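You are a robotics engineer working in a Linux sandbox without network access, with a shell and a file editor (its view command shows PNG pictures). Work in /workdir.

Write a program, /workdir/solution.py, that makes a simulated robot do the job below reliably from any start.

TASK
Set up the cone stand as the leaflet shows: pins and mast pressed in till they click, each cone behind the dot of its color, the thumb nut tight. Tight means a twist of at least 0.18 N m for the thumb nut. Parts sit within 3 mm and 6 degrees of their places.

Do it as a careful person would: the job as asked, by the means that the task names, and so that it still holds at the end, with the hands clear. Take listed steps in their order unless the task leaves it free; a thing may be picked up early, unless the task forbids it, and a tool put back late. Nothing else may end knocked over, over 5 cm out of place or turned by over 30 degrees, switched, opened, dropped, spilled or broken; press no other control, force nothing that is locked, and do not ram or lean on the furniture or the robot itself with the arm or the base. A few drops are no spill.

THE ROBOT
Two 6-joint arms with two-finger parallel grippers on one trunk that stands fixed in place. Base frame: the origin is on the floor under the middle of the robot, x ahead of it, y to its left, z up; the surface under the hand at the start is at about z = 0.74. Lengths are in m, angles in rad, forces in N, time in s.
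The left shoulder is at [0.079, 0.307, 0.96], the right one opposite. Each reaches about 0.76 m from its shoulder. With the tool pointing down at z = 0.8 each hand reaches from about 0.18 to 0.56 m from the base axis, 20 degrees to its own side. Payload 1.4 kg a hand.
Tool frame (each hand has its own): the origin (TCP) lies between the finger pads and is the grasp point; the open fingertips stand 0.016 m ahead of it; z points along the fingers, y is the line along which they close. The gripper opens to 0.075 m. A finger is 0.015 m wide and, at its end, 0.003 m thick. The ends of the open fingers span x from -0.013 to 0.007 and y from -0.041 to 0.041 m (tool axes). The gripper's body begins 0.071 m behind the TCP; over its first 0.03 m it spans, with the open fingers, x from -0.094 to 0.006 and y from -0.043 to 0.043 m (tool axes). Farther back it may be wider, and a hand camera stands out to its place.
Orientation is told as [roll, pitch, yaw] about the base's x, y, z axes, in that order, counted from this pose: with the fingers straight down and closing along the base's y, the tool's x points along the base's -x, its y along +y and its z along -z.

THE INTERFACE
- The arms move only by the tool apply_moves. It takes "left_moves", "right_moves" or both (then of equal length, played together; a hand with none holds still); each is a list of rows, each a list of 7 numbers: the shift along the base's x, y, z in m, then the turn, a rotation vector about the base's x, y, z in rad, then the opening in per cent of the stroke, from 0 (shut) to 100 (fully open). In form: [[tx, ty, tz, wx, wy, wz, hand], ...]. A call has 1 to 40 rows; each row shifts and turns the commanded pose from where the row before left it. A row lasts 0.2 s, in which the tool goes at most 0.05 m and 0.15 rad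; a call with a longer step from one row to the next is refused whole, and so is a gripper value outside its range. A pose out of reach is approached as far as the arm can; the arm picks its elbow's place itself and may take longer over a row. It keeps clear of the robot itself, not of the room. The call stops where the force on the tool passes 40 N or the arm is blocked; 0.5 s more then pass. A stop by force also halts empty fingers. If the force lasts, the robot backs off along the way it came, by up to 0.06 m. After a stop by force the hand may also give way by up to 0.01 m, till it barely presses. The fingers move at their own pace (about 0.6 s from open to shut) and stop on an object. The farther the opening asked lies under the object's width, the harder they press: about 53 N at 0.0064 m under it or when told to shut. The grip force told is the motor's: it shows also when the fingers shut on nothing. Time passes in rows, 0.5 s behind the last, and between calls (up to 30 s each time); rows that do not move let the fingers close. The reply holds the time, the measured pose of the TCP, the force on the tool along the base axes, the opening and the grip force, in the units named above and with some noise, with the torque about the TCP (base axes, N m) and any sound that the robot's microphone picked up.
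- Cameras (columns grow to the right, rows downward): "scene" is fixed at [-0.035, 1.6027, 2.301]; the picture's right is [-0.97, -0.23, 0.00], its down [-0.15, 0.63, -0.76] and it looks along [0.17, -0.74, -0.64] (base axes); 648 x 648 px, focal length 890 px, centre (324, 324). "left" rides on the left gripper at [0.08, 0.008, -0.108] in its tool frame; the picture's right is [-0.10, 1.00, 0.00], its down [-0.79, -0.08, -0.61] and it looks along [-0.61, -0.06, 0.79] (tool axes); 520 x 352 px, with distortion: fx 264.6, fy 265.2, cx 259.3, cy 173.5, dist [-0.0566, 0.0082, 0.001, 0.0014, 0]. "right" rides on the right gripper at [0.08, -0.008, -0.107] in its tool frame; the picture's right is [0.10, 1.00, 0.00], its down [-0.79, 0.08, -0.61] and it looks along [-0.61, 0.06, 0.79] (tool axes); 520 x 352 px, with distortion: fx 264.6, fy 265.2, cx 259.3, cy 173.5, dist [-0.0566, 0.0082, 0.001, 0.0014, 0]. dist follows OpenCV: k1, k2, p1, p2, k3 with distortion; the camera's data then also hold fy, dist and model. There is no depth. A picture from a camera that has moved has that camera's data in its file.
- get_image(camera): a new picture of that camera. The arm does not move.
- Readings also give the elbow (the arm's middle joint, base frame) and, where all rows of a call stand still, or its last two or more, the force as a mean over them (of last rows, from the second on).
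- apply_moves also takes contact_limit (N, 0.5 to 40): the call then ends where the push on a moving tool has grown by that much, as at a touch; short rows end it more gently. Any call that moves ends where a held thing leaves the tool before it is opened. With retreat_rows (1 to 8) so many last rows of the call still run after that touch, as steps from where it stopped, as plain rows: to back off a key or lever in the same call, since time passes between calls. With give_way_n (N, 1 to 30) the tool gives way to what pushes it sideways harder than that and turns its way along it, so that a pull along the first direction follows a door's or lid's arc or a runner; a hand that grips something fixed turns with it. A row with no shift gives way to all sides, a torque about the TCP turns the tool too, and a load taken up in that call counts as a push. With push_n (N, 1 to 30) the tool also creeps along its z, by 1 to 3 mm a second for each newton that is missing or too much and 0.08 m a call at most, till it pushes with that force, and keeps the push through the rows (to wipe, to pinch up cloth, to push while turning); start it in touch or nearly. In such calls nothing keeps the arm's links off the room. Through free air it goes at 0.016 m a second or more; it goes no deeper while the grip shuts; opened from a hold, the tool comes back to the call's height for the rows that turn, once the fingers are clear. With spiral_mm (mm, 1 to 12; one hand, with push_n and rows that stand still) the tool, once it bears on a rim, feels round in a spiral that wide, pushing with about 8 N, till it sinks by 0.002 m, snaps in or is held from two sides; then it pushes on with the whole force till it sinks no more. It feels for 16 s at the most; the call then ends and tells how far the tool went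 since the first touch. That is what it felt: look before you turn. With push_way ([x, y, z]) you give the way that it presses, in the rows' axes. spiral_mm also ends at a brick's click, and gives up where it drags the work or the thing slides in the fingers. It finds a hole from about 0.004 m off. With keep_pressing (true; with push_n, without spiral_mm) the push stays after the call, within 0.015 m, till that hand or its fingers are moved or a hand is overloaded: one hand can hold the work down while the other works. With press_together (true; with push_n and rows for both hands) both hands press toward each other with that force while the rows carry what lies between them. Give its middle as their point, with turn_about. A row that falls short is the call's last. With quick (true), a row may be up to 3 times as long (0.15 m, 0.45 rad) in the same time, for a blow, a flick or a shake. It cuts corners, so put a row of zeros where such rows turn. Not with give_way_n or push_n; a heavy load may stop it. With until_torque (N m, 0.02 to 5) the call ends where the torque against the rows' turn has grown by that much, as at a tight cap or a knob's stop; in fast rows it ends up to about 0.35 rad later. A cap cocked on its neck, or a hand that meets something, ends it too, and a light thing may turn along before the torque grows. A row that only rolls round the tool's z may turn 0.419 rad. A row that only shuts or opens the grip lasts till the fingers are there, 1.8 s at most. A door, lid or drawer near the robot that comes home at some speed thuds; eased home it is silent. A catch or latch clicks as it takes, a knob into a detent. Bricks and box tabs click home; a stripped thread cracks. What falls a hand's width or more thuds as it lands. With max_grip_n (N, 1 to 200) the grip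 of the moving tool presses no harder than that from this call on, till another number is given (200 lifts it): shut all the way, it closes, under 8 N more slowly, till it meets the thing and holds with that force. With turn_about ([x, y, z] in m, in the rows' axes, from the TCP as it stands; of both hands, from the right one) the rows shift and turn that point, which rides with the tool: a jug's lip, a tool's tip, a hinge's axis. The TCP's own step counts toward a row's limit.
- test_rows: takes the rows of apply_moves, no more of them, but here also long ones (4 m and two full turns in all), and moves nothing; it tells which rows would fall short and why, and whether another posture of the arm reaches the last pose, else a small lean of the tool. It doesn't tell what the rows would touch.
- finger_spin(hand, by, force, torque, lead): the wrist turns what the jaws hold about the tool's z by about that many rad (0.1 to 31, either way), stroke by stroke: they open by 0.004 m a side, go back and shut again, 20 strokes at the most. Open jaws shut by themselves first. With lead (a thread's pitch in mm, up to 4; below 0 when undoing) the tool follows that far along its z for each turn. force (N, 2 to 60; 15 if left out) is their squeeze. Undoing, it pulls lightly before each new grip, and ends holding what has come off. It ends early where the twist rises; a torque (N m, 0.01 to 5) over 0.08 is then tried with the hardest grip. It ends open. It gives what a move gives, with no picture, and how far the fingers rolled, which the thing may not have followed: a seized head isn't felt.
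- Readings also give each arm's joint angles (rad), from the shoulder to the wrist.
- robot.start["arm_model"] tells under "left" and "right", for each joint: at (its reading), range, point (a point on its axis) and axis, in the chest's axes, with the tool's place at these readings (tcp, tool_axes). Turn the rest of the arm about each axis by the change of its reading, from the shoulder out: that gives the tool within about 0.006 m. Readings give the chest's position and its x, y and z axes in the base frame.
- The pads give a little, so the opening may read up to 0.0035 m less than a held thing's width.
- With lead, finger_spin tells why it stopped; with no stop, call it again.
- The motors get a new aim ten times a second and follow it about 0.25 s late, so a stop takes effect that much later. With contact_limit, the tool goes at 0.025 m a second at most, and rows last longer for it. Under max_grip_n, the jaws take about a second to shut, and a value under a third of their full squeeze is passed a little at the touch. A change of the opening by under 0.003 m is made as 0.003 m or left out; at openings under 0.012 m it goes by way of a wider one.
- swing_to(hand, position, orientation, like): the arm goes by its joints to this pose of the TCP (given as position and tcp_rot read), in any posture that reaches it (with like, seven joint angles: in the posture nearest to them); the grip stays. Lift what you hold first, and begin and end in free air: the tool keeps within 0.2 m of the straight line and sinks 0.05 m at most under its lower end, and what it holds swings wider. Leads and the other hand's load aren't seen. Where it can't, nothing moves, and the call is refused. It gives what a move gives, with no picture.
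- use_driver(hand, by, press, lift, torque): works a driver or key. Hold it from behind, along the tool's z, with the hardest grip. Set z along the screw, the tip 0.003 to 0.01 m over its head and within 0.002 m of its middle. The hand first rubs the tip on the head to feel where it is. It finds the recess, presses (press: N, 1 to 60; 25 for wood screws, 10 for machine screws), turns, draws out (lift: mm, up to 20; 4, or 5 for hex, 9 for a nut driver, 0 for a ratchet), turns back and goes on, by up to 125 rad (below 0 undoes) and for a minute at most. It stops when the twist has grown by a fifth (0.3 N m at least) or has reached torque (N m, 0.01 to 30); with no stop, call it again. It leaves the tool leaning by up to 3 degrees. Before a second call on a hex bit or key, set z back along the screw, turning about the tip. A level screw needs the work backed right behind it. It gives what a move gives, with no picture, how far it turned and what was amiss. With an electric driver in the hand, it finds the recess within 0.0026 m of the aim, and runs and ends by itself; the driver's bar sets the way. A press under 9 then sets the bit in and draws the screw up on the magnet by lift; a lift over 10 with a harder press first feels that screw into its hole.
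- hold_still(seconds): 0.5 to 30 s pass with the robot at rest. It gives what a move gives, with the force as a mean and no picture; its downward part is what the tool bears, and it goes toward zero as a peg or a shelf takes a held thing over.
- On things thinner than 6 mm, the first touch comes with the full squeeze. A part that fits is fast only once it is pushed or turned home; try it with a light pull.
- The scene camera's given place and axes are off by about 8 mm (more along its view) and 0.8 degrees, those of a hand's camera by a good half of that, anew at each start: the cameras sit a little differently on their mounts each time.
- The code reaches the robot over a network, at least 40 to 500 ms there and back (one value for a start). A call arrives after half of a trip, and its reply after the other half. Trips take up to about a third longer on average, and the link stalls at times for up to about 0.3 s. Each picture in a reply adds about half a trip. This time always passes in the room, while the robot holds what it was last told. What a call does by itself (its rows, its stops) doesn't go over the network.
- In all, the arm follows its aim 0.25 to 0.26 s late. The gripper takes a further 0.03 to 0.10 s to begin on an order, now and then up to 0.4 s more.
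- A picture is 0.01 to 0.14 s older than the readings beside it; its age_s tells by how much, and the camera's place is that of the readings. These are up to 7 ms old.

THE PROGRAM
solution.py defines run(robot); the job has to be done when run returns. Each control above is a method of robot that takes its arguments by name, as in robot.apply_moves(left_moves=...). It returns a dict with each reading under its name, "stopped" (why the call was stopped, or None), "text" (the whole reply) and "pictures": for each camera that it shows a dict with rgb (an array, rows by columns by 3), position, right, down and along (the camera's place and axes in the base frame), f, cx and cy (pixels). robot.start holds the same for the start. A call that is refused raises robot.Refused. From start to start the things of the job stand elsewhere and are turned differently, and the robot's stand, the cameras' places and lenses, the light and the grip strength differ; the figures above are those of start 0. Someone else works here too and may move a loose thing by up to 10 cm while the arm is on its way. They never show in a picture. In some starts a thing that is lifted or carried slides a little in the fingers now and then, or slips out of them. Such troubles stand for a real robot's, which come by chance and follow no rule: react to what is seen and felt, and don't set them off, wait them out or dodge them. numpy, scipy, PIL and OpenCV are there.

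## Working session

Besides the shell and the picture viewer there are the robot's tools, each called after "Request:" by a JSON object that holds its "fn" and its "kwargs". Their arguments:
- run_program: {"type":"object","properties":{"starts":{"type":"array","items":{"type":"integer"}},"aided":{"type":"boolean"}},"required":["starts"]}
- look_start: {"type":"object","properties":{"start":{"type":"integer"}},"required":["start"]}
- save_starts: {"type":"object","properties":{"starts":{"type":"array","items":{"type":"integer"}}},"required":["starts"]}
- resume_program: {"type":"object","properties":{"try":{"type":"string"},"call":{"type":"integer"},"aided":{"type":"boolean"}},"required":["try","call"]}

Start 0 reads:
time_s: 0.0
left_position: [0.2973, 0.4069, 0.9609]
left_tcp_rot: [0.009, 0.007, 0.005]
left_ft_force: [-0.1, -0.2, 1.2]
left_ft_torque: [0.01, 0.01, 0.02]
left_opening: 0.075
left_grip_force: 0.0
left_joint angles: [-0.358, 0.115, 0.0, 1.778, 1.25, 1.581, -0.353]
left_elbow: [0.107, 0.3182, 1.2221]
right_position: [0.3665, -0.2639, 0.9643]
right_tcp_rot: [0.012, -0.009, 0.002]
right_ft_force: [-0.4, 0.1, -0.6]
right_ft_torque: [0.01, -0.04, 0.01]
right_opening: 0.075
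right_grip_force: 0.0
right_joint angles: [0.098, 0.3, 0.0, 1.539, 1.292, 1.559, 0.096]
right_elbow: [0.158, -0.2902, 1.2118]
chest position: [-0.0002, -0.0002, 0.9601]
chest axes: [[1.0, 0.0, 0.0], [0.0, 1.0, 0.0], [0.0, 0.0, 1.0]]
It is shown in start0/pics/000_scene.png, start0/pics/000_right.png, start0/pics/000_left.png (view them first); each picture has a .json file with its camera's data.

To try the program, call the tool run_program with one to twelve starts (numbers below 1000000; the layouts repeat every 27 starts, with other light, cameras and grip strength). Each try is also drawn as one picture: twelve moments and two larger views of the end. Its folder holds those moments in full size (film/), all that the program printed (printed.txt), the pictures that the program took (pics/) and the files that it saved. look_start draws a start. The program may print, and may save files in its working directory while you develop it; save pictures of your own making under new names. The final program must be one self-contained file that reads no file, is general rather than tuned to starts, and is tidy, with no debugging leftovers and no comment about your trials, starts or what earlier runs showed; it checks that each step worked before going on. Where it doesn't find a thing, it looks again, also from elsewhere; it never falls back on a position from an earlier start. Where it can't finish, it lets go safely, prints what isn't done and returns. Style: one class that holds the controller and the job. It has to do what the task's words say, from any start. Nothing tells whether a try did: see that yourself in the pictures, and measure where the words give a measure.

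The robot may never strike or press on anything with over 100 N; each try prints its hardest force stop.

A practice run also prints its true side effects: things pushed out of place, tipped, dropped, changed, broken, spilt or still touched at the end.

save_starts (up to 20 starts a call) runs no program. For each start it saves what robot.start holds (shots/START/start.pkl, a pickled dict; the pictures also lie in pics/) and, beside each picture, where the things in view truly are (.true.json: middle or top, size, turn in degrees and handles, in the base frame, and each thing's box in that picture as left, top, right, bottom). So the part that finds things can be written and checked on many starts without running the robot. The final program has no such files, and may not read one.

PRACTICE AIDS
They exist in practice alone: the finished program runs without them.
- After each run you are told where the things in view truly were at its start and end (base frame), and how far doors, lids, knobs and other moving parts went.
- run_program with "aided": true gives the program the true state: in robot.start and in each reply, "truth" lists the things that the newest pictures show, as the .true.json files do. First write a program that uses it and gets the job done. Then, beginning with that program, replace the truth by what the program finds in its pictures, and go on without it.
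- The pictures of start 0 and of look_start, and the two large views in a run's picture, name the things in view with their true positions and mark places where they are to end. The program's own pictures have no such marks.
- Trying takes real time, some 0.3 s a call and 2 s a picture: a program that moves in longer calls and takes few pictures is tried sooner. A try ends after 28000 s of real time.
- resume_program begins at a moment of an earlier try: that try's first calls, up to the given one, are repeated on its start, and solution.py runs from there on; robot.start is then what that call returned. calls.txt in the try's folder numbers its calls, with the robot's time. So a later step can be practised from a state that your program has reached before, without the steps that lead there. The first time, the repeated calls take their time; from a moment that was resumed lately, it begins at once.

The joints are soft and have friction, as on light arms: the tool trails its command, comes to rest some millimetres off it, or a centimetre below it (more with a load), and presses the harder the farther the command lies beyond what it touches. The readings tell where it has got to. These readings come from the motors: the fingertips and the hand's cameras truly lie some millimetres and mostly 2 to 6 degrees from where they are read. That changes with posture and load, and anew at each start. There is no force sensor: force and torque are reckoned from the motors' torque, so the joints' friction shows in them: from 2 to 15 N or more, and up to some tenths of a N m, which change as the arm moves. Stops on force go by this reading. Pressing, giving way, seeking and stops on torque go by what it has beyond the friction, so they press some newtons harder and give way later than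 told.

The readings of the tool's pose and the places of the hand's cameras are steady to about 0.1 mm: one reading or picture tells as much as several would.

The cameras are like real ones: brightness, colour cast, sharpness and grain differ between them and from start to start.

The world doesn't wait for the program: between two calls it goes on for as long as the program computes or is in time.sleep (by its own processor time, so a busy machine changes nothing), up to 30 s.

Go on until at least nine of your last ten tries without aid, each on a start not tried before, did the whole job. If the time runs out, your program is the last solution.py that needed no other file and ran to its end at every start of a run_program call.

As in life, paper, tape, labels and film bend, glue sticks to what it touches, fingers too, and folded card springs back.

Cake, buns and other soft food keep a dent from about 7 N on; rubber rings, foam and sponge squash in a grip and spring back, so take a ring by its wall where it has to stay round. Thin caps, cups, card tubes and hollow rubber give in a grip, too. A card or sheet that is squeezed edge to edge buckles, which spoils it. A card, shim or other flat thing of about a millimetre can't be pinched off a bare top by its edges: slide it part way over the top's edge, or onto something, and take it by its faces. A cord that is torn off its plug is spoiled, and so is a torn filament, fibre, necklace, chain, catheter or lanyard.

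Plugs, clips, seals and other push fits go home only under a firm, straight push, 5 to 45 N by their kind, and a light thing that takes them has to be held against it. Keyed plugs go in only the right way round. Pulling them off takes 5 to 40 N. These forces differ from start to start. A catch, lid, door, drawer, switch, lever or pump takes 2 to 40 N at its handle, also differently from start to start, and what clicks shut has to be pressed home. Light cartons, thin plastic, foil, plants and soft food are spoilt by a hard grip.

```bash
cd /workdir; ls -laR . | head -50; cat start0/pics/*.json
```

```text
.:
total 16
drwxr-xr-x  4 agent agent 4096 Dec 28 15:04 .
drwxr-xr-x 22 root  root  4096 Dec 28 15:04 ..
drwxr-xr-x  2 agent agent 4096 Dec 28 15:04 pics
drwxr-xr-x  3 agent agent 4096 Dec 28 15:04 start0

./pics:
total 8
drwxr-xr-x 2 agent agent 4096 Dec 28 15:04 .
drwxr-xr-x 4 agent agent 4096 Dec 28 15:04 ..

./start0:
total 12
drwxr-xr-x 3 agent agent 4096 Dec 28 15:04 .
drwxr-xr-x 4 agent agent 4096 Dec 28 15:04 ..
drwxr-xr-x 2 agent agent 4096 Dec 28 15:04 pics

./start0/pics:
total 1096
drwxr-xr-x 2 agent agent   4096 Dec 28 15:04 .
drwxr-xr-x 3 agent agent   4096 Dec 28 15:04 ..
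-rw-r--r-- 1 agent agent    274 Jan  1  1970 000_left.json
-rw-r--r-- 1 agent agent 235000 Jan  1  1970 000_left.png
-rw-r--r-- 1 agent agent    276 Jan  1  1970 000_right.json
-rw-r--r-- 1 agent agent 301719 Jan  1  1970 000_right.png
-rw-r--r-- 1 agent agent    197 Jan  1  1970 000_scene.json
-rw-r--r-- 1 agent agent 558930 Jan  1  1970 000_scene.png
{"position": [0.2178, 0.4137, 1.0687], "right": [0.0922, 0.9957, 0.0087], "down": [0.7911, -0.0786, 0.6066], "along": [0.6046, -0.049, -0.795], "f": 264.6, "cx": 259.3, "cy": 173.5, "fy": 265.2, "dist": [-0.0566, 0.0082, 0.001, 0.0014, 0], "model": "radial", "age_s": 0.034}{"position": [0.2861, -0.2729, 1.0711], "right": [-0.1004, 0.9949, 0.0122], "down": [0.7816, 0.0713, 0.6196], "along": [0.6157, 0.0717, -0.7848], "f": 264.6, "cx": 259.3, "cy": 173.5, "fy": 265.2, "dist": [-0.0566, 0.0082, 0.001, 0.0014, 0], "model": "radial", "age_s": 0.047}{"position": [-0.035, 1.6027, 2.301], "right": [-0.9742, -0.2257, 0.0], "down": [-0.1454, 0.6277, -0.7648], "along": [0.1726, -0.745, -0.6443], "f": 890.2, "cx": 324.0, "cy": 324.0, "age_s": 0.021}
```

View /workdir/start0/pics/000_scene.png

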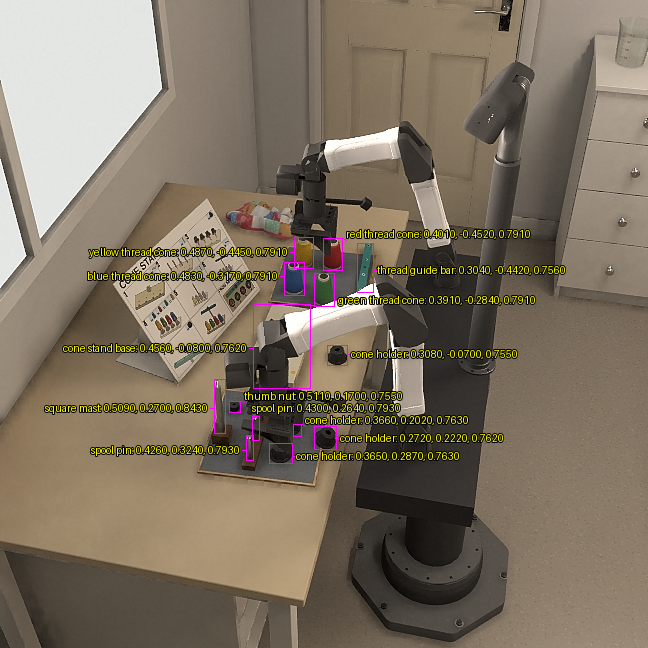

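View /workdir/start0/pics/000_right.png

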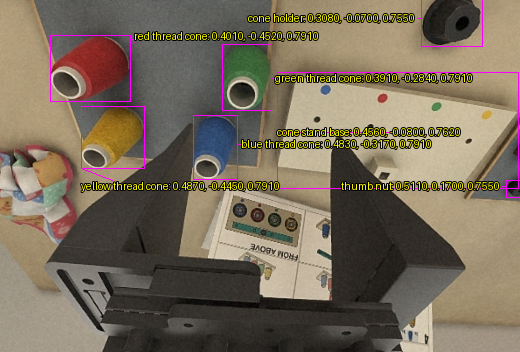

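View /workdir/start0/pics/000_left.png

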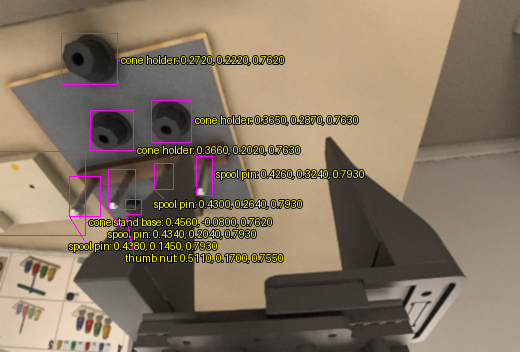

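Request:
{"fn": "save_starts", "kwargs": {"starts": [0,1,2,3,4,5,6,7,8,9,10,11,12,13,14,15,16,17,18,19]}}

```text
shots/0: start.pkl, pics/000_scene.true.json, pics/000_right.true.json, pics/000_left.true.json
shots/1: start.pkl, pics/000_scene.true.json, pics/000_right.true.json, pics/000_left.true.json
shots/2: start.pkl, pics/000_scene.true.json, pics/000_right.true.json, pics/000_left.true.json
shots/3: start.pkl, pics/000_scene.true.json, pics/000_right.true.json, pics/000_left.true.json
shots/4: start.pkl, pics/000_scene.true.json, pics/000_right.true.json, pics/000_left.true.json
shots/5: start.pkl, pics/000_scene.true.json, pics/000_right.true.json, pics/000_left.true.json
shots/6: start.pkl, pics/000_scene.true.json, pics/000_right.true.json, pics/000_left.true.json
shots/7: start.pkl, pics/000_scene.true.json, pics/000_right.true.json, pics/000_left.true.json
shots/8: start.pkl, pics/000_scene.true.json, pics/000_right.true.json, pics/000_left.true.json
shots/9: start.pkl, pics/000_scene.true.json, pics/000_right.true.json, pics/000_left.true.json
shots/10: start.pkl, pics/000_scene.true.json, pics/000_right.true.json, pics/000_left.true.json
shots/11: start.pkl, pics/000_scene.true.json, pics/000_right.true.json, pics/000_left.true.json
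shots/12: start.pkl, pics/000_scene.true.json, pics/000_right.true.json, pics/000_left.true.json
shots/13: start.pkl, pics/000_scene.true.json, pics/000_right.true.json, pics/000_left.true.json
shots/14: start.pkl, pics/000_scene.true.json, pics/000_right.true.json, pics/000_left.true.json
shots/15: start.pkl, pics/000_scene.true.json, pics/000_right.true.json, pics/000_left.true.json
shots/16: start.pkl, pics/000_scene.true.json, pics/000_right.true.json, pics/000_left.true.json
shots/17: start.pkl, pics/000_scene.true.json, pics/000_right.true.json, pics/000_left.true.json
shots/18: start.pkl, pics/000_scene.true.json, pics/000_right.true.json, pics/000_left.true.json
shots/19: start.pkl, pics/000_scene.true.json, pics/000_right.true.json, pics/000_left.true.json
```

Request:
{"fn": "save_starts", "kwargs": {"starts": [20,21,22,23,24,25,26]}}

```text
shots/20: start.pkl, pics/000_scene.true.json, pics/000_right.true.json, pics/000_left.true.json
shots/21: start.pkl, pics/000_scene.true.json, pics/000_right.true.json, pics/000_left.true.json
shots/22: start.pkl, pics/000_scene.true.json, pics/000_right.true.json, pics/000_left.true.json
shots/23: start.pkl, pics/000_scene.true.json, pics/000_right.true.json, pics/000_left.true.json
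shots/24: start.pkl, pics/000_scene.true.json, pics/000_right.true.json, pics/000_left.true.json
shots/25: start.pkl, pics/000_scene.true.json, pics/000_right.true.json, pics/000_left.true.json
shots/26: start.pkl, pics/000_scene.true.json, pics/000_right.true.json, pics/000_left.true.json
```

```bash
cd /workdir; ls -la . shots/0 shots/0/pics; cat shots/0/pics/*scene.true.json; nproc; free -g; python3 -c "import cv2,scipy,numpy,sys;print(cv2.__version__,scipy.__version__,numpy.__version__,sys.version)"; pip list 2>/dev/null
```

```text
.:
total 20
drwxr-xr-x  5 agent agent 4096 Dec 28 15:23 .
drwxr-xr-x 22 root  root  4096 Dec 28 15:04 ..
drwxr-xr-x  2 agent agent 4096 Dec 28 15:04 pics
drwxr-xr-x 29 agent agent 4096 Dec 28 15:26 shots
drwxr-xr-x  3 agent agent 4096 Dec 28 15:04 start0

shots/0:
total 2320
drwxr-xr-x  3 agent agent    4096 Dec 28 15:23 .
drwxr-xr-x 29 agent agent    4096 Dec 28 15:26 ..
drwxr-xr-x  2 agent agent    4096 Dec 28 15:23 pics
-rw-r--r--  1 agent agent 2362812 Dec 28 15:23 start.pkl

shots/0/pics:
total 1092
drwxr-xr-x 2 agent agent   4096 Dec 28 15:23 .
drwxr-xr-x 3 agent agent   4096 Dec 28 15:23 ..
-rw-r--r-- 1 agent agent    274 Jan  1  1970 000_left.json
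-rw-r--r-- 1 agent agent 224692 Jan  1  1970 000_left.png
-rw-r--r-- 1 agent agent   2596 Jan  1  1970 000_left.true.json
-rw-r--r-- 1 agent agent    276 Jan  1  1970 000_right.json
-rw-r--r-- 1 agent agent 304865 Jan  1  1970 000_right.png
-rw-r--r-- 1 agent agent   2539 Jan  1  1970 000_right.true.json
-rw-r--r-- 1 agent agent    197 Jan  1  1970 000_scene.json
-rw-r--r-- 1 agent agent 551404 Jan  1  1970 000_scene.png
-rw-r--r-- 1 agent agent   2748 Jan  1  1970 000_scene.true.json
{"time_s": 0.0, "things": [{"name": "cone stand base", "centre": [0.456, -0.08, 0.762], "size": [0.292, 0.132, 0.045], "yaw": -90.0, "tilt": 0, "foot_top_z": [0.74, 0.785], "box": [253, 304, 310, 388]}, {"name": "cone holder", "centre": [0.365, 0.287, 0.763], "size": [0.053, 0.05, 0.03], "yaw": -61.0, "tilt": 0, "foot_top_z": [0.748, 0.778], "box": [269, 443, 292, 463]}, {"name": "yellow thread cone", "centre": [0.487, -0.445, 0.791], "size": [0.055, 0.055, 0.086], "yaw": -176.0, "tilt": 0, "foot_top_z": [0.748, 0.834], "box": [294, 237, 313, 268]}, {"name": "cone holder", "centre": [0.308, -0.07, 0.755], "size": [0.053, 0.05, 0.03], "yaw": 138.0, "tilt": 0, "foot_top_z": [0.74, 0.77], "box": [327, 345, 347, 365]}, {"name": "green thread cone", "centre": [0.391, -0.284, 0.791], "size": [0.055, 0.055, 0.086], "yaw": -74.0, "tilt": 0, "foot_top_z": [0.748, 0.834], "box": [314, 273, 334, 306]}, {"name": "cone holder", "centre": [0.366, 0.202, 0.763], "size": [0.053, 0.05, 0.03], "yaw": 81.0, "tilt": 0, "foot_top_z": [0.748, 0.778], "box": [293, 424, 301, 436]}, {"name": "red thread cone", "centre": [0.401, -0.452, 0.791], "size": [0.055, 0.055, 0.086], "yaw": -87.0, "tilt": 0, "foot_top_z": [0.748, 0.834], "box": [323, 238, 342, 270]}, {"name": "cone holder", "centre": [0.272, 0.222, 0.762], "size":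 [0.053, 0.05, 0.03], "yaw": 167.0, "tilt": 18, "foot_top_z": [0.738, 0.786], "box": [314, 426, 336, 449]}, {"name": "blue thread cone", "centre": [0.483, -0.317, 0.791], "size": [0.055, 0.055, 0.086], "yaw": 115.0, "tilt": 0, "foot_top_z": [0.748, 0.834], "box": [284, 262, 304, 295]}, {"name": "thread guide bar", "centre": [0.304, -0.442, 0.756], "size": [0.244, 0.022, 0.016], "yaw": 95.0, "tilt": 0, "foot_top_z": [0.748, 0.764], "box": [357, 243, 373, 292]}, {"name": "spool pin", "centre": [0.426, 0.324, 0.793], "size": [0.012, 0.012, 0.082], "yaw": -86.0, "tilt": 0, "foot_top_z": [0.752, 0.834], "box": [246, 435, 253, 460]}, {"name": "spool pin", "centre": [0.43, 0.264, 0.793], "size": [0.012, 0.012, 0.082], "yaw": -86.0, "tilt": 0, "foot_top_z": [0.752, 0.834], "box": [252, 416, 259, 440]}, {"name": "spool pin", "centre": [0.434, 0.204, 0.793], "size": [0.012, 0.012, 0.082], "yaw": -86.0, "tilt": 0, "foot_top_z": [0.752, 0.834]}, {"name": "spool pin", "centre": [0.438, 0.145, 0.793], "size": [0.012, 0.012, 0.082], "yaw": -86.0, "tilt": 0, "foot_top_z": [0.752, 0.834]}, {"name": "square mast", "centre": [0.509, 0.27, 0.843], "size": [0.012, 0.012, 0.19], "yaw": -86.0, "tilt": 0, "foot_top_z": [0.748, 0.938], "box": [214, 379, 225, 433]}, {"name": "thumb nut", "centre": [0.511, 0.17, 0.755], "size": [0.026, 0.025, 0.015], "yaw": -86.0, "tilt": 0, "foot_top_z": [0.748, 0.763], "box": [229, 401, 240, 412]}]}2
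               total        used        free      shared  buff/cache   available
Mem:               3           0           3           0           0           3
Swap:              0           0           0
4.12.0 1.16.1 2.3.5 3.13.15 (main, Aug  5 2026, 12:25:43) [GCC 15.3.0]
```

```bash
cd /workdir; cat > dump.py <<'E'
import json,pickle,numpy as np
for s in range(27):
    t=json.load(open(f'shots/{s}/pics/000_scene.true.json'))
    st=pickle.load(open(f'shots/{s}/start.pkl','rb'))
    print('==',s,st['left_position'],st['right_position'],np.round(st['pictures']['scene']['position'],2), st['pictures']['scene']['f'])
    for th in t['things']:
        print('   ',th['name'],th['centre'],th['size'],th['yaw'],th['tilt'],th['foot_top_z'], {k:v for k,v in th.items() if k not in('name','centre','size','yaw','tilt','foot_top_z','box')} or '')
E
python3 dump.py > dump.txt; head -120 dump.txt; python3 -c "
import pickle
st=pickle.load(open('shots/0/start.pkl','rb'))
for k,v in st.items():
    if k!='pictures': print(k,repr(v))
for k,v in st['pictures'].items(): print(k,{a:b for a,b in v.items() if a!='rgb'})
"
```

```text
== 0 [0.2973, 0.4069, 0.9609] [0.3665, -0.2639, 0.9643] [-0.04  1.6   2.3 ] 890.2
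    cone stand base [0.456, -0.08, 0.762] [0.292, 0.132, 0.045] -90.0 0 [0.74, 0.785] 
    cone holder [0.365, 0.287, 0.763] [0.053, 0.05, 0.03] -61.0 0 [0.748, 0.778] 
    yellow thread cone [0.487, -0.445, 0.791] [0.055, 0.055, 0.086] -176.0 0 [0.748, 0.834] 
    cone holder [0.308, -0.07, 0.755] [0.053, 0.05, 0.03] 138.0 0 [0.74, 0.77] 
    green thread cone [0.391, -0.284, 0.791] [0.055, 0.055, 0.086] -74.0 0 [0.748, 0.834] 
    cone holder [0.366, 0.202, 0.763] [0.053, 0.05, 0.03] 81.0 0 [0.748, 0.778] 
    red thread cone [0.401, -0.452, 0.791] [0.055, 0.055, 0.086] -87.0 0 [0.748, 0.834] 
    cone holder [0.272, 0.222, 0.762] [0.053, 0.05, 0.03] 167.0 18 [0.738, 0.786] 
    blue thread cone [0.483, -0.317, 0.791] [0.055, 0.055, 0.086] 115.0 0 [0.748, 0.834] 
    thread guide bar [0.304, -0.442, 0.756] [0.244, 0.022, 0.016] 95.0 0 [0.748, 0.764] 
    spool pin [0.426, 0.324, 0.793] [0.012, 0.012, 0.082] -86.0 0 [0.752, 0.834] 
    spool pin [0.43, 0.264, 0.793] [0.012, 0.012, 0.082] -86.0 0 [0.752, 0.834] 
    spool pin [0.434, 0.204, 0.793] [0.012, 0.012, 0.082] -86.0 0 [0.752, 0.834] 
    spool pin [0.438, 0.145, 0.793] [0.012, 0.012, 0.082] -86.0 0 [0.752, 0.834] 
    square mast [0.509, 0.27, 0.843] [0.012, 0.012, 0.19] -86.0 0 [0.748, 0.938] 
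    thumb nut [0.511, 0.17, 0.755] [0.026, 0.025, 0.015] -86.0 0 [0.748, 0.763] 
== 1 [0.2961, 0.4088, 0.9609] [0.31, -0.2437, 0.9635] [ 0.24 -0.27  1.85] 551.7
    cone stand base [0.493, -0.142, 0.762] [0.292, 0.132, 0.045] -87.0 0 [0.74, 0.785] 
    cone holder [0.348, 0.267, 0.763] [0.053, 0.05, 0.03] 160.0 0 [0.748, 0.778] 
    yellow thread cone [0.57, -0.498, 0.791] [0.055, 0.055, 0.086] 94.0 0 [0.748, 0.834] 
    cone holder [0.628, 0.099, 0.759] [0.053, 0.05, 0.03] -57.0 11 [0.738, 0.781] 
    green thread cone [0.464, -0.377, 0.791] [0.055, 0.055, 0.086] -89.0 0 [0.748, 0.834] 
    cone holder [0.447, 0.268, 0.763] [0.053, 0.05, 0.03] -83.0 0 [0.748, 0.778] 
    red thread cone [0.455, -0.512, 0.791] [0.055, 0.055, 0.086] -89.0 0 [0.748, 0.834] 
    cone holder [0.358, 0.037, 0.761] [0.053, 0.05, 0.03] -32.0 14 [0.738, 0.784] 
    blue thread cone [0.546, -0.377, 0.791] [0.055, 0.055, 0.086] -3.0 0 [0.748, 0.834] 
    thread guide bar [0.37, -0.453, 0.756] [0.244, 0.022, 0.016] -89.0 0 [0.748, 0.764] 
    spool pin [0.499, 0.268, 0.793] [0.012, 0.012, 0.082] -92.0 0 [0.752, 0.834] 
    spool pin [0.497, 0.208, 0.793] [0.012, 0.012, 0.082] -92.0 0 [0.752, 0.834] 
    spool pin [0.494, 0.148, 0.793] [0.012, 0.012, 0.082] -92.0 0 [0.752, 0.834] 
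    spool pin [0.492, 0.088, 0.793] [0.012, 0.012, 0.082] -92.0 0 [0.752, 0.834] 
    square mast [0.577, 0.205, 0.843] [0.012, 0.012, 0.19] -92.0 0 [0.748, 0.938] 
    thumb nut [0.568, 0.105, 0.755] [0.026, 0.025, 0.015] -92.0 0 [0.748, 0.763] 
== 2 [0.2066, 0.5191, 0.9821] [0.2719, -0.0196, 0.9648] [-0.41 -0.82  2.2 ] 890.2
    cone stand base [0.432, 0.064, 0.762] [0.292, 0.132, 0.045] -84.0 0 [0.74, 0.785] 
    cone holder [0.332, 0.592, 0.755] [0.053, 0.05, 0.03] 135.0 0 [0.74, 0.77] 
    yellow thread cone [0.521, -0.329, 0.791] [0.055, 0.055, 0.086] -73.0 0 [0.748, 0.834] 
    cone holder [0.467, 0.538, 0.76] [0.053, 0.05, 0.03] -71.0 12 [0.738, 0.781] 
    green thread cone [0.411, -0.17, 0.791] [0.055, 0.055, 0.086] -90.0 0 [0.748, 0.834] 
    cone holder [0.286, 0.162, 0.755] [0.053, 0.05, 0.03] -144.0 0 [0.74, 0.77] 
    red thread cone [0.401, -0.305, 0.791] [0.055, 0.055, 0.086] -90.0 0 [0.748, 0.834] 
    cone holder [0.375, 0.323, 0.763] [0.053, 0.05, 0.03] -14.0 0 [0.748, 0.778] 
    blue thread cone [0.489, -0.147, 0.791] [0.055, 0.055, 0.086] -118.0 0 [0.748, 0.834] 
    thread guide bar [0.275, -0.132, 0.755] [0.244, 0.022, 0.016] -81.0 14 [0.74, 0.77] 
    spool pin [0.436, 0.475, 0.793] [0.012, 0.012, 0.082] -90.0 0 [0.752, 0.834] 
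    spool pin [0.436, 0.415, 0.793] [0.012, 0.012, 0.082] -90.0 0 [0.752, 0.834] 
    spool pin [0.436, 0.355, 0.793] [0.012, 0.012, 0.082] -90.0 0 [0.752, 0.834] 
    spool pin [0.436, 0.295, 0.793] [0.012, 0.012, 0.082] -90.0 0 [0.752, 0.834] 
    square mast [0.516, 0.415, 0.843] [0.012, 0.012, 0.19] -90.0 0 [0.748, 0.938] 
    thumb nut [0.511, 0.315, 0.755] [0.026, 0.025, 0.015] -90.0 0 [0.748, 0.763] 
== 3 [0.2699, 0.452, 0.9621] [0.2918, -0.1604, 0.9973] [-0.13 -0.64  2.  ] 874.6
    cone stand base [0.406, -0.08, 0.762] [0.292, 0.132, 0.045] -90.0 0 [0.74, 0.785] 
    cone holder [0.299, 0.412, 0.76] [0.053, 0.05, 0.03] 101.0 11 [0.738, 0.781] 
    yellow thread cone [0.44, -0.485, 0.791] [0.055, 0.055, 0.086] 39.0 0 [0.748, 0.834] 
    cone holder [0.378, 0.391, 0.761] [0.053, 0.05, 0.03] -92.0 15 [0.739, 0.784] 
    green thread cone [0.372, -0.339, 0.791] [0.055, 0.055, 0.086] -20.0 0 [0.748, 0.834] 
    cone holder [0.26, 0.312, 0.763] [0.053, 0.05, 0.03] -64.0 0 [0.748, 0.778] 
    red thread cone [0.35, -0.456, 0.791] [0.055, 0.055, 0.086] -90.0 0 [0.748, 0.834] 
    cone holder [0.242, -0.029, 0.755] [0.053, 0.05, 0.03] -20.0 0 [0.74, 0.77] 
    blue thread cone [0.461, -0.333, 0.791] [0.055, 0.055, 0.086] -23.0 0 [0.748, 0.834] 
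    thread guide bar [0.328, -0.249, 0.752] [0.244, 0.022, 0.016] -180.0 24 [0.74, 0.763] 
    spool pin [0.41, 0.333, 0.793] [0.012, 0.012, 0.082] -99.0 0 [0.752, 0.834] 
    spool pin [0.401, 0.273, 0.793] [0.012, 0.012, 0.082] -99.0 0 [0.752, 0.834] 
    spool pin [0.392, 0.214, 0.793] [0.012, 0.012, 0.082] -99.0 0 [0.752, 0.834] 
    spool pin [0.383, 0.155, 0.793] [0.012, 0.012, 0.082] -99.0 0 [0.752, 0.834] 
    square mast [0.48, 0.261, 0.843] [0.012, 0.012, 0.19] -99.0 0 [0.748, 0.938] 
    thumb nut [0.474, 0.145, 0.755] [0.026, 0.025, 0.015] 129.0 0 [0.748, 0.763] 
== 4 [0.3359, 0.2056, 0.9642] [0.3229, -0.083, 0.9645] [0.03 1.19 1.68] 890.2
    cone stand base [0.404, 0.06, 0.762] [0.292, 0.132, 0.045] -88.0 0 [0.74, 0.785] 
    cone holder [0.225, 0.417, 0.762] [0.053, 0.05, 0.03] 111.0 17 [0.738, 0.786] 
    yellow thread cone [0.485, -0.32, 0.791] [0.055, 0.055, 0.086] -89.0 0 [0.748, 0.834] 
    cone holder [0.263, 0.011, 0.755] [0.053, 0.05, 0.03] -118.0 0 [0.74, 0.77] 
    green thread cone [0.394, -0.166, 0.791] [0.055, 0.055, 0.086] 23.0 0 [0.748, 0.834] 
    cone holder [0.21, 0.331, 0.759] [0.053, 0.05, 0.03] -92.0 10 [0.74, 0.779] 
    red thread cone [0.385, -0.312, 0.791] [0.055, 0.055, 0.086] -89.0 0 [0.748, 0.834] 
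    cone holder [0.289, 0.602, 0.755] [0.053, 0.05, 0.03] -48.0 0 [0.74, 0.77] 
    blue thread cone [0.476, -0.186, 0.791] [0.055, 0.055, 0.086] 6.0 0 [0.748, 0.834] 
    thread guide bar [0.293, -0.321, 0.756] [0.244, 0.022, 0.016] 98.0 0 [0.748, 0.764] 
    spool pin [0.386, 0.475, 0.793] [0.012, 0.012, 0.082] -90.0 0 [0.752, 0.834] 
    spool pin [0.386, 0.415, 0.793] [0.012, 0.012, 0.082] -90.0 0 [0.752, 0.834] 
    spool pin [0.386, 0.355, 0.793] [0.012, 0.012, 0.082] -90.0 0 [0.752, 0.834] 
    spool pin [0.386, 0.295, 0.793] [0.012, 0.012, 0.082] -90.0 0 [0.752, 0.834] 
    square mast [0.466, 0.415, 0.843] [0.012, 0.012, 0.19] -90.0 0 [0.748, 0.938] 
    thumb nut [0.461, 0.315, 0.755] [0.026, 0.025, 0.015] -90.0 0 [0.748, 0.763] 
== 5 [0.3102, 0.1199, 0.9939] [0.258, -0.0848, 1.0162] [-0.39 -0.78  2.23] 890.2
    cone stand base [0.417, -0.026, 0.762] [0.292, 0.132, 0.045] -93.0 0 [0.74, 0.785] 
    cone holder [0.285, 0.28, 0.763] [0.053, 0.05, 0.03] 42.0 0 [0.748, 0.778] 
    yellow thread cone [0.436, -0.424, 0.791] [0.055, 0.055, 0.086] -92.0 0 [0.748, 0.834] 
    cone holder [0.277, 0.204, 0.763] [0.053, 0.05, 0.03] -177.0 0 [0.748, 0.778] 
    green thread cone [0.35, -0.277, 0.791] [0.055, 0.055, 0.086] -92.0 0 [0.748, 0.834] 
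    cone holder [0.218, 0.396, 0.76] [0.053, 0.05, 0.03] -2.0 13 [0.74, 0.781] 
    red thread cone [0.336, -0.411, 0.791] [0.055, 0.055, 0.086] -92.0 0 [0.748, 0.834] 
    cone holder [0.63, 0.249, 0.755] [0.053, 0.05, 0.03] -13.0 0 [0.74, 0.77] 
    blue thread cone [0.462, -0.247, 0.791] [0.055, 0.055, 0.086] -155.0 0 [0.748, 0.834] 
    thread guide bar [0.238, -0.242, 0.756] [0.244, 0.022, 0.016] -91.0 0 [0.748, 0.764] 
    spool pin [0.386, 0.375, 0.793] [0.012, 0.012, 0.082] -90.0 0 [0.752, 0.834] 
    spool pin [0.386, 0.315, 0.793] [0.012, 0.012, 0.082] -90.0 0 [0.752, 0.834] 
    spool pin [0.386, 0.255, 0.793] [0.012, 0.012, 0.082] -90.0 0 [0.752, 0.834] 
    spool pin [0.386, 0.195, 0.793] [0.012, 0.012, 0.082] -90.0 0 [0.752, 0.834] 
    square mast [0.466, 0.315, 0.843] [0.012, 0.012, 0.19] -90.0 0 [0.748, 0.938] 
    thumb nut [0.451, 0.202, 0.755] [0.026, 0.025, 0.015] 150.0 0 [0.748, 0.763] 
== 6 [0.297, 0.1434, 1.0112] [0.3119, -0.1148, 0.9646] [0.25 0.87 1.43] 609.5
    cone stand base [0.406, 0.02, 0.762] [0.292, 0.132, 0.045] -90.0 0 [0.74, 0.785] 
    cone holder [0.229, 0.504, 0.755] [0.053, 0.05, 0.03] -150.0 0 [0.74, 0.77] 
    yellow thread cone [0.457, -0.376, 0.791] [0.055, 0.055, 0.086] 76.0 0 [0.748, 0.834] 
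    cone holder [0.266, 0.053, 0.755] [0.053, 0.05, 0.03] -160.0 0 [0.74, 0.77] 
    green thread cone [0.361, -0.222, 0.791] [0.055, 0.055, 0.086] -90.0 0 [0.748, 0.834] 
    cone holder [0.253, 0.271, 0.763] [0.053, 0.05, 0.03] -123.0 0 [0.748, 0.778] 
    red thread cone [0.35, -0.357, 0.791] [0.055, 0.055, 0.086] -90.0 0 [0.748, 0.834] 
    cone holder [0.533, 0.358, 0.755] [0.053, 0.05, 0.03] -143.0 0 [0.74, 0.77] 
    blue thread cone [0.473, -0.264, 0.791] [0.055, 0.055, 0.086] 64.0 0 [0.748, 0.834] 
    thread guide bar [0.213, -0.387, 0.753] [0.244, 0.022, 0.016] 101.0 32 [0.74, 0.765] 
    spool pin [0.386, 0.425, 0.793] [0.012, 0.012, 0.082] -90.0 0 [0.752, 0.834] 
    spool pin [0.386, 0.365, 0.793] [0.012, 0.012, 0.082] -90.0 0 [0.752, 0.834] 
    spool pin [0.386, 0.305, 0.793] [0.012, 0.012, 0.082] -90.0 0 [0.752, 0.834] 
    spool pin [0.386, 0.245, 0.793] [0.012, 0.012, 0.082] -90.0 0 [0.752, 0.834] 
    square mast [0.466, 0.365, 0.843] [0.012, 0.012, 0.19] -90.0 0 [0.748, 0.938] 
    thumb nut [0.461, 0.265, 0.755] [0.026, 0.025, 0.015] -90.0 0 [0.748, 0.763] 
== 7 [0.2848, 0.4264, 0.9609] [0.3382, -0.2042, 0.9638] [-0.94  1.24  2.21] 890.2
stopped None
text 'time_s: 0.0\nleft_position: [0.2973, 0.4069, 0.9609]\nleft_tcp_rot: [0.009, 0.007, 0.005]\nleft_ft_force: [-0.1, -0.2, 1.2]\nleft_ft_torque: [0.01, 0.01, 0.02]\nleft_opening: 0.075\nleft_grip_force: 0.0\nleft_joint angles: [-0.358, 0.115, 0.0, 1.778, 1.25, 1.581, -0.353]\nleft_elbow: [0.107, 0.3182, 1.2221]\nright_position: [0.3665, -0.2639, 0.9643]\nright_tcp_rot: [0.012, -0.009, 0.002]\nright_ft_force: [-0.4, 0.1, -0.6]\nright_ft_torque: [0.01, -0.04, 0.01]\nright_opening: 0.075\nright_grip_force: 0.0\nright_joint angles: [0.098, 0.3, 0.0, 1.539, 1.292, 1.559, 0.096]\nright_elbow: [0.158, -0.2902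, 1.2118]\nchest position: [-0.0002, -0.0002, 0.9601]\nchest axes: [[1.0, 0.0, 0.0], [0.0, 1.0, 0.0], [0.0, 0.0, 1.0]]'
time_s 0.0
left_position [0.2973, 0.4069, 0.9609]
left_tcp_rot [0.009, 0.007, 0.005]
left_ft_force [-0.1, -0.2, 1.2]
left_ft_torque [0.01, 0.01, 0.02]
left_opening 0.075
left_grip_force 0.0
left_joint angles [-0.358, 0.115, 0.0, 1.778, 1.25, 1.581, -0.353]
left_elbow [0.107, 0.3182, 1.2221]
right_position [0.3665, -0.2639, 0.9643]
right_tcp_rot [0.012, -0.009, 0.002]
right_ft_force [-0.4, 0.1, -0.6]
right_ft_torque [0.01, -0.04, 0.01]
right_opening 0.075
right_grip_force 0.0
right_joint angles [0.098, 0.3, 0.0, 1.539, 1.292, 1.559, 0.096]
right_elbow [0.158, -0.2902, 1.2118]
chest position [-0.0002, -0.0002, 0.9601]
chest axes [[1.0, 0.0, 0.0], [0.0, 1.0, 0.0], [0.0, 0.0, 1.0]]
arm_model {'left': {'at': [-0.35762, 0.11554, 0.0, 1.77936, 1.24983, 1.58109, -0.35273], 'range': [[-2.58309, 3.01942], [-1.53589, 2.05949], [0.0, 0.0], [0.03491, 3.05433], [-1.53589, 1.53589], [0.03491, 3.10669], [-2.05949, 2.05949]], 'point': [[0.06, 0.3, -0.0409], [0.0787, 0.307, 0.0], [0.0787, 0.307, 0.0], [0.1072, 0.3176, 0.2622], [0.3427, 0.4056, 0.2411], [0.3795, 0.4194, 0.167], [0.3422, 0.4059, 0.1318]], 'axis': [[0.0, 0.0, -1.0], [-0.35, 0.9367, 0.0], [0.0, 0.0, 0.0], [-0.35, 0.9367, 0.0], [-0.35, 0.9367, 0.0], [0.9367, 0.35, -0.0031], [0.0065, -0.0085, 0.9999]], 'slides': [False, False, False, False, False, False, False], 'tcp': [0.2974, 0.4068, 0.0011], 'tool_axes': [[-1.0, -0.0049, 0.0064], [-0.0049, 1.0, 0.0086], [-0.0065, 0.0085, -0.9999]]}, 'right': {'at': [0.09756, 0.30037, 0.0, 1.53955, 1.29224, 1.5591, 0.09529], 'range': [[-2.58309, 3.01942], [-1.53589, 2.05949], [0.0, 0.0], [0.03491, 3.05433], [-1.53589, 1.53589], [0.03491, 3.10669], [-2.05949, 2.05949]], 'point':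 [[0.06, -0.3, -0.0409], [0.0799, -0.298, 0.0], [0.0799, -0.298, 0.0], [0.1576, -0.2904, 0.2522], [0.4086, -0.2658, 0.2449], [0.4486, -0.2619, 0.1713], [0.4096, -0.2654, 0.1356]], 'axis': [[0.0, 0.0, 1.0], [-0.0975, 0.9952, 0.0], [0.0, 0.0, 0.0], [-0.0975, 0.9952, 0.0], [-0.0975, 0.9952, 0.0], [-0.9952, -0.0975, -0.0094], [0.0083, 0.0125, -0.9999]], 'slides': [False, False, False, False, False, False, False], 'tcp': [0.3666, -0.2638, 0.0042], 'tool_axes': [[-1.0, -0.0024, -0.0083], [-0.0025, 0.9999, 0.0125], [0.0083, 0.0125, -0.9999]]}}
scene {'position': array([-0.035 ,  1.6027,  2.301 ]), 'right': array([-0.9742, -0.2257,  0.    ]), 'down': array([-0.1454,  0.6277, -0.7648]), 'along': array([ 0.1726, -0.745 , -0.6443]), 'f': 890.2, 'cx': 324.0, 'cy': 324.0, 'age_s': 0.021}
right {'position': array([ 0.2861, -0.2729,  1.0711]), 'right': array([-0.1004,  0.9949,  0.0122]), 'down': array([0.7816, 0.0713, 0.6196]), 'along': array([ 0.6157,  0.0717, -0.7848]), 'f': 264.6, 'cx': 259.3, 'cy': 173.5, 'fy': 265.2, 'dist': array([-0.0566,  0.0082,  0.001 ,  0.0014,  0.    ]), 'model': 'radial', 'age_s': 0.047}
left {'position': array([0.2178, 0.4137, 1.0687]), 'right': array([0.0922, 0.9957, 0.0087]), 'down': array([ 0.7911, -0.0786,  0.6066]), 'along': array([ 0.6046, -0.049 , -0.795 ]), 'f': 264.6, 'cx': 259.3, 'cy': 173.5, 'fy': 265.2, 'dist': array([-0.0566,  0.0082,  0.001 ,  0.0014,  0.    ]), 'model': 'radial', 'age_s': 0.034}
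```

```bash
cd /workdir; mkdir -p v; python3 -c "
from PIL import Image
ims=[Image.open(f'shots/{s}/pics/000_scene.png') for s in range(1,7)]
W=Image.new('RGB',(648*3,648*2))
for i,m in enumerate(ims): W.paste(m,(648*(i%3),648*(i//3)))
W.save('v/a.png')
"
```

```text
(no output)
```

View /workdir/v/a.png

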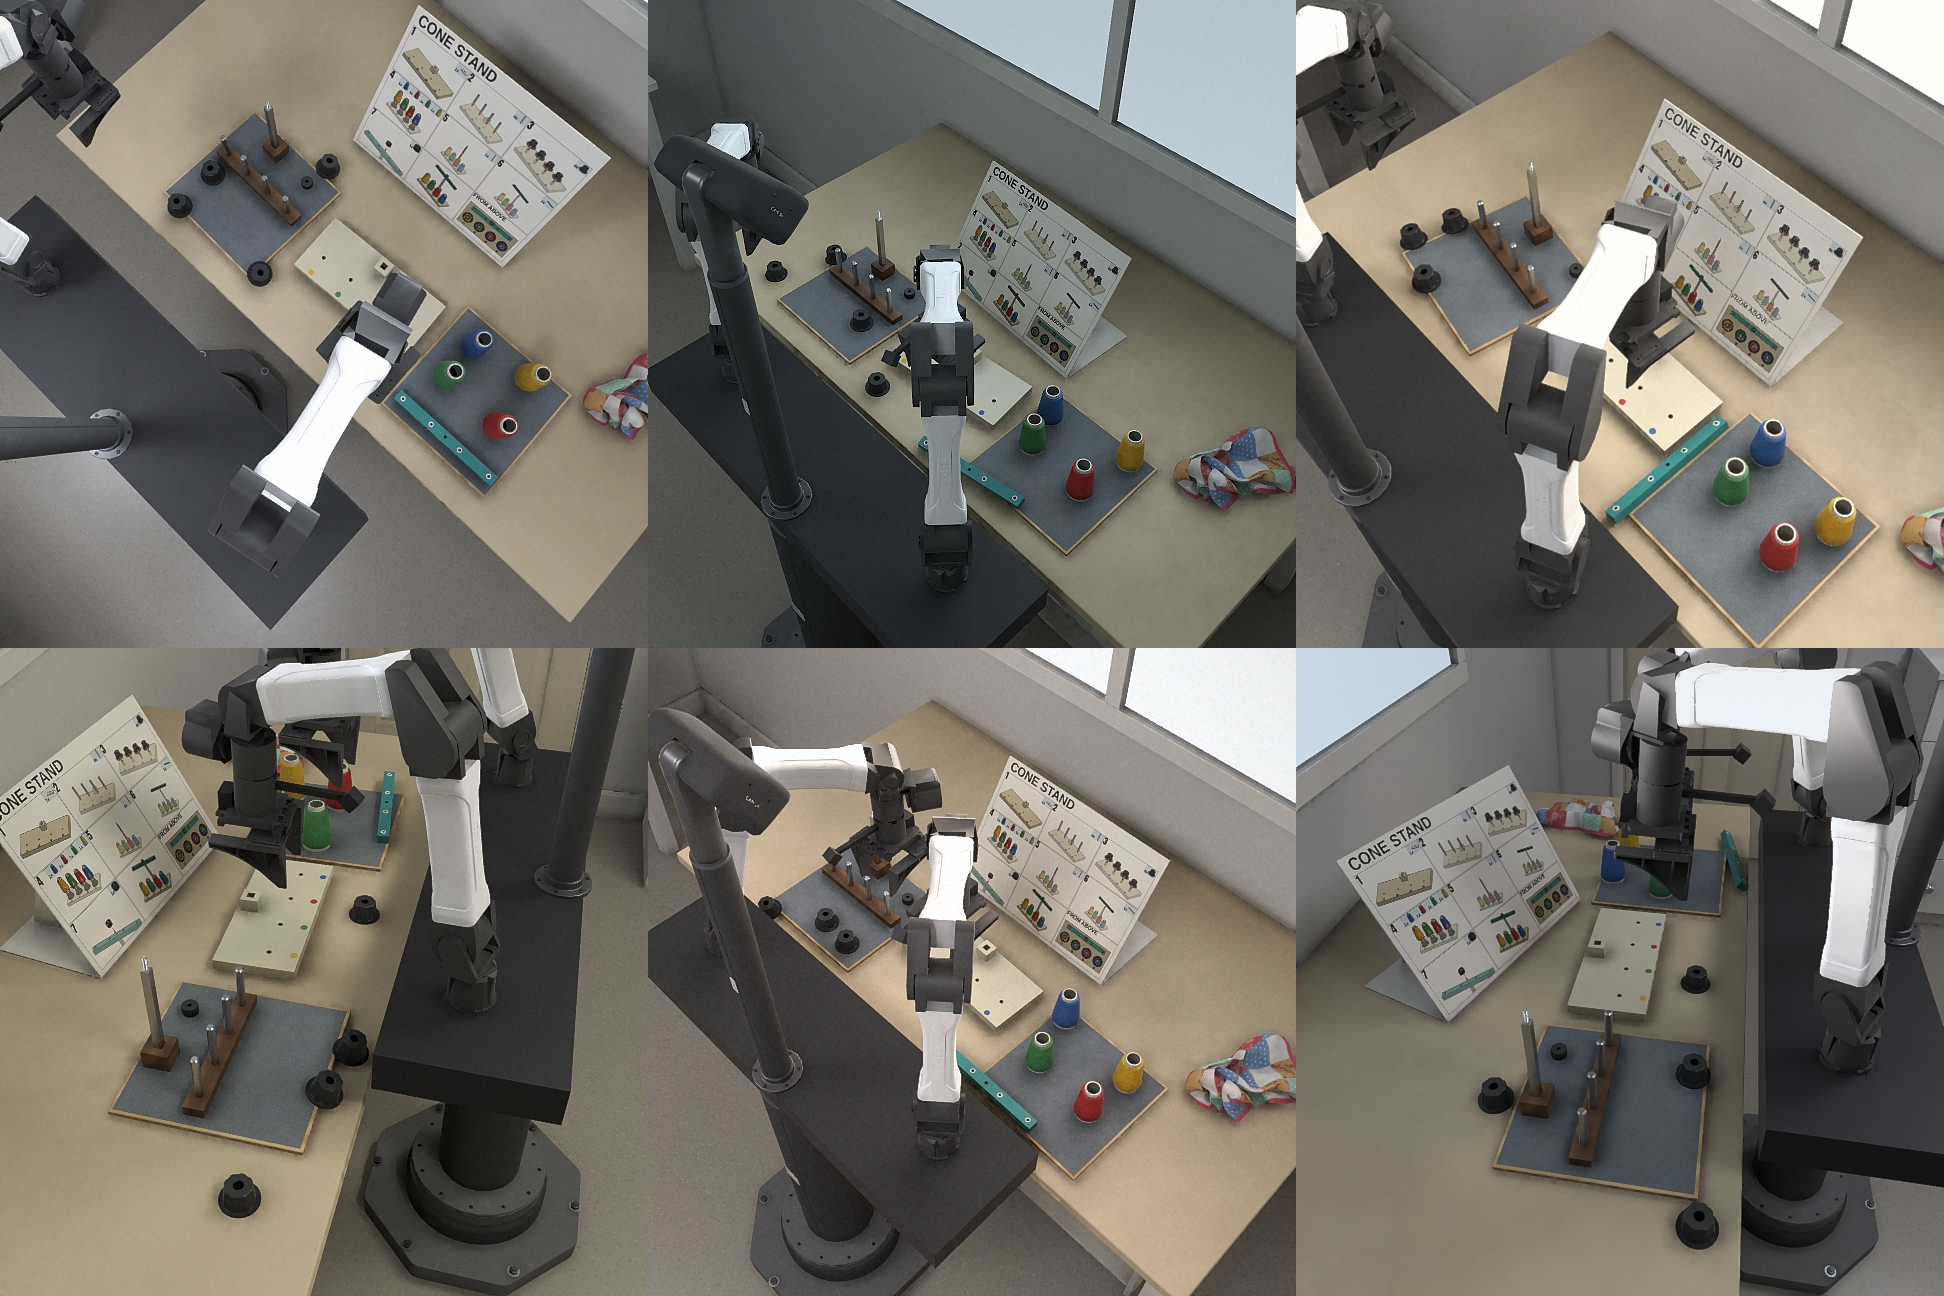

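```bash
cd /workdir; cat > dump2.py <<'E'
import json,pickle,numpy as np
for s in range(27):
    T={}
    for c in('scene','left','right'):
        t=json.load(open(f'shots/{s}/pics/000_{c}.true.json'))
        for th in t['things']: T[(th['name'],tuple(th['centre']))]=th
    def f(n): return ' '.join('(%d,%d%s%s)'%(th['centre'][0]*1000,th['centre'][1]*1000,(',y%d'%th['yaw']) if n in('base','bar','mast') else '',(',t%d'%th['tilt']) if th['tilt'] else '') for th in T.values() if n in th['name'])
    print(s,len(T),'B',f('base'),'H',f('holder'),'bar',f('bar'),'M',f('mast'),'N',f('nut'))
    print('      P',f('pin'),'C',*[c[0]+f(c+' thread') for c in('yellow','green','red','blue')], {th['name'] for th in T.values()}-{'cone stand base','cone holder','yellow thread cone','green thread cone','red thread cone','blue thread cone','thread guide bar','spool pin','square mast','thumb nut'} or '')
E
python3 dump2.py; python3 -c "
from PIL import Image
m=Image.open('shots/1/pics/000_scene.png').crop((340,0,620,280)).resize((1120,1120),Image.LANCZOS).rotate(36,Image.BICUBIC)
m.save('v/b.png')
"
```

```text
0 16 B (456,-80,y-90) H (365,287) (308,-70) (366,202) (272,222,t18) bar (304,-442,y95) M (509,270,y-86) N (511,170)
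      P (426,324) (430,264) (434,204) (438,145) C y(487,-445) g(391,-284) r(401,-452) b(483,-317) 
1 16 B (493,-142,y-87) H (348,267) (628,99,t11) (447,268) (358,37,t14) bar (370,-453,y-89) M (577,205,y-92) N (568,105)
      P (499,268) (497,208) (494,148) (492,88) C y(570,-498) g(464,-377) r(455,-512) b(546,-377) 
2 16 B (432,64,y-84) H (332,592) (467,538,t12) (286,162) (375,323) bar (275,-132,y-81,t14) M (516,415,y-90) N (511,315)
      P (436,475) (436,415) (436,355) (436,295) C y(521,-329) g(411,-170) r(401,-305) b(489,-147) 
3 16 B (406,-80,y-90) H (299,412,t11) (378,391,t15) (260,312) (242,-29) bar (328,-249,y-180,t24) M (480,261,y-99) N (474,145)
      P (410,333) (401,273) (392,214) (383,155) C y(440,-485) g(372,-339) r(350,-456) b(461,-333) 
4 16 B (404,60,y-88) H (225,417,t17) (263,11) (210,331,t10) (289,602) bar (293,-321,y98) M (466,415,y-90) N (461,315)
      P (386,475) (386,415) (386,355) (386,295) C y(485,-320) g(394,-166) r(385,-312) b(476,-186) 
5 16 B (417,-26,y-93) H (285,280) (277,204) (218,396,t13) (630,249) bar (238,-242,y-91) M (466,315,y-90) N (451,202)
      P (386,375) (386,315) (386,255) (386,195) C y(436,-424) g(350,-277) r(336,-411) b(462,-247) 
6 16 B (406,20,y-90) H (229,504) (266,53) (253,271) (533,358) bar (213,-387,y101,t32) M (466,365,y-90) N (461,265)
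      P (386,425) (386,365) (386,305) (386,245) C y(457,-376) g(361,-222) r(350,-357) b(473,-264) 
7 16 B (456,-130,y-90) H (325,361) (481,420) (303,-203) (293,61) bar (309,-442,y83) M (516,215,y-90) N (501,124)
      P (436,275) (436,215) (436,155) (436,95) C y(482,-488) g(421,-363) r(400,-497) b(514,-339) 
8 16 B (453,20,y-96) H (239,456) (345,546) (595,255) (329,344) bar (327,-308,y110) M (516,365,y-90) N (511,265)
      P (436,425) (436,365) (436,305) (436,245) C y(550,-351) g(443,-219) r(440,-355) b(534,-183) 
9 16 B (436,-27,y-96) H (313,497) (286,293) (287,88) (686,305) bar (323,-437,y87) M (516,315,y-90) N (524,213)
      P (436,375) (436,315) (436,255) (436,195) C y(529,-417) g(414,-251) r(419,-404) b(513,-284) 
10 16 B (414,6,y-89) H (236,521) (230,77) (281,219) (358,541) bar (234,-98,y106,t3) M (483,358,y-89) N (480,258)
      P (402,416) (403,356) (404,296) (405,236) C y(454,-371) g(348,-215) r(354,-359) b(479,-205) 
11 16 B (385,-30,y-91) H (349,479) (208,267,t10) (242,-5) (324,321) bar (266,-345,y-90) M (466,315,y-90) N (470,224)
      P (386,375) (386,315) (386,255) (386,195) C y(464,-429) g(355,-286) r(351,-405) b(456,-295) 
12 16 B (496,20,y-86) H (518,553) (353,477,t11) (350,81) (592,429) bar (306,-376,y-91) M (576,357,y-89) N (572,257)
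      P (495,416) (496,356) (496,296) (497,236) C y(561,-362) g(469,-218) r(461,-353) b(575,-222) 
13 16 B (551,-37,y-90) H (527,444,t12) (360,337,t10) (667,273,t10) (418,-113) bar (359,-323,y89) M (616,305,y-101) N (592,208)
      P (548,379) (537,320) (526,261) (515,202) C y(601,-415) g(511,-270) r(501,-405) b(608,-275) 
14 16 B (557,-89,y-87) H (435,278) (411,58) (491,462) (392,-111) bar (379,-337,y-76,t9) M (616,265,y-90) N (595,170)
      P (536,325) (536,265) (536,205) (536,145) C y(622,-458) g(526,-326) r(520,-461) b(620,-301) 
15 16 B (567,-76,y-88) H (507,468) (463,241) (743,249) (471,125) bar (433,-500,y78) M (616,265,y-90) N (594,164)
      P (536,325) (536,265) (536,205) (536,145) C y(620,-428) g(545,-318) r(527,-452) b(638,-281) 
16 16 B (430,13,y-90) H (563,183,t11) (358,519) (234,82) (620,406) bar (261,-172,y-90) M (516,365,y-90) N (511,265)
      P (436,425) (436,365) (436,305) (436,245) C y(514,-371) g(435,-220) r(415,-354) b(524,-267) 
17 16 B (488,-86,y-93) H (348,31) (306,195) (416,256) (541,389,t11) bar (339,-229,y82,t3) M (584,266,y-91) N (577,166)
      P (505,327) (504,267) (502,207) (501,147) C y(533,-433) g(442,-298) r(439,-454) b(537,-320) 
18 16 B (500,27,y-90) H (407,518) (348,277) (359,-45) (575,507) bar (388,-213,y-90) M (560,362,y-90) N (555,262)
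      P (480,422) (480,362) (480,302) (480,242) C y(558,-357) g(470,-211) r(458,-345) b(550,-252) 
19 16 B (570,-73,y-93) H (452,162) (702,40) (370,-6) (382,-165) bar (378,-454,y-90) M (616,265,y-90) N (611,165)
      P (536,325) (536,265) (536,205) (536,145) C y(559,-440) g(472,-281) r(477,-463) b(563,-308) 
20 16 B (560,-27,y-90) H (358,296,t10) (430,487) (461,180) (380,9) bar (449,-394,y86) M (616,315,y-90) N (602,195)
      P (536,375) (536,315) (536,255) (536,195) C y(615,-420) g(525,-232) r(516,-403) b(626,-270) 
21 16 B (502,76,y-85) H (340,176) (601,607) (367,-23) (598,507) bar (416,-237,y-179) M (566,415,y-90) N (561,315)
      P (486,475) (486,415) (486,355) (486,295) C y(557,-328) g(474,-179) r(458,-313) b(575,-147) 
22 16 B (392,-76,y-89) H (210,184,t10) (321,310) (333,142) (259,37) bar (222,-339,y-92) M (466,265,y-90) N (461,165)
      P (386,325) (386,265) (386,205) (386,145) C y(487,-449) g(378,-302) r(387,-452) b(477,-329) 
23 16 B (515,15,y-96) H (364,489,t11) (593,417) (409,279) bar (348,-270,y-68) M (566,365,y-90) N (561,265)
      P (486,425) (486,365) (486,305) (486,245) C y(580,-333) g(471,-217) r(465,-352) b(556,-221) {'cone stand thread parts board'}
24 16 B (404,-32,y-95) H (506,459) (259,28) (293,208) (233,-139) bar (286,-346,y-94) M (466,315,y-90) N (469,228)
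      P (386,375) (386,315) (386,255) (386,195) C y(465,-429) g(386,-278) r(366,-412) b(479,-309) 
25 16 B (470,-85,y-90) H (367,352) (662,247) (351,31) (331,-170) bar (316,-409,y-83) M (506,273,y-91) N (484,159)
      P (427,335) (426,275) (424,215) (423,155) C y(507,-458) g(401,-324) r(407,-459) b(499,-338) 
26 16 B (416,-29,y-86) H (244,188) (223,291,t14) (276,-98) (266,-9) bar (215,-273,y-84,t15) M (466,330,y-87) N (467,229)
      P (383,385) (386,325) (390,265) (393,205) C y(438,-412) g(340,-258) r(339,-400) b(447,-243) 
```

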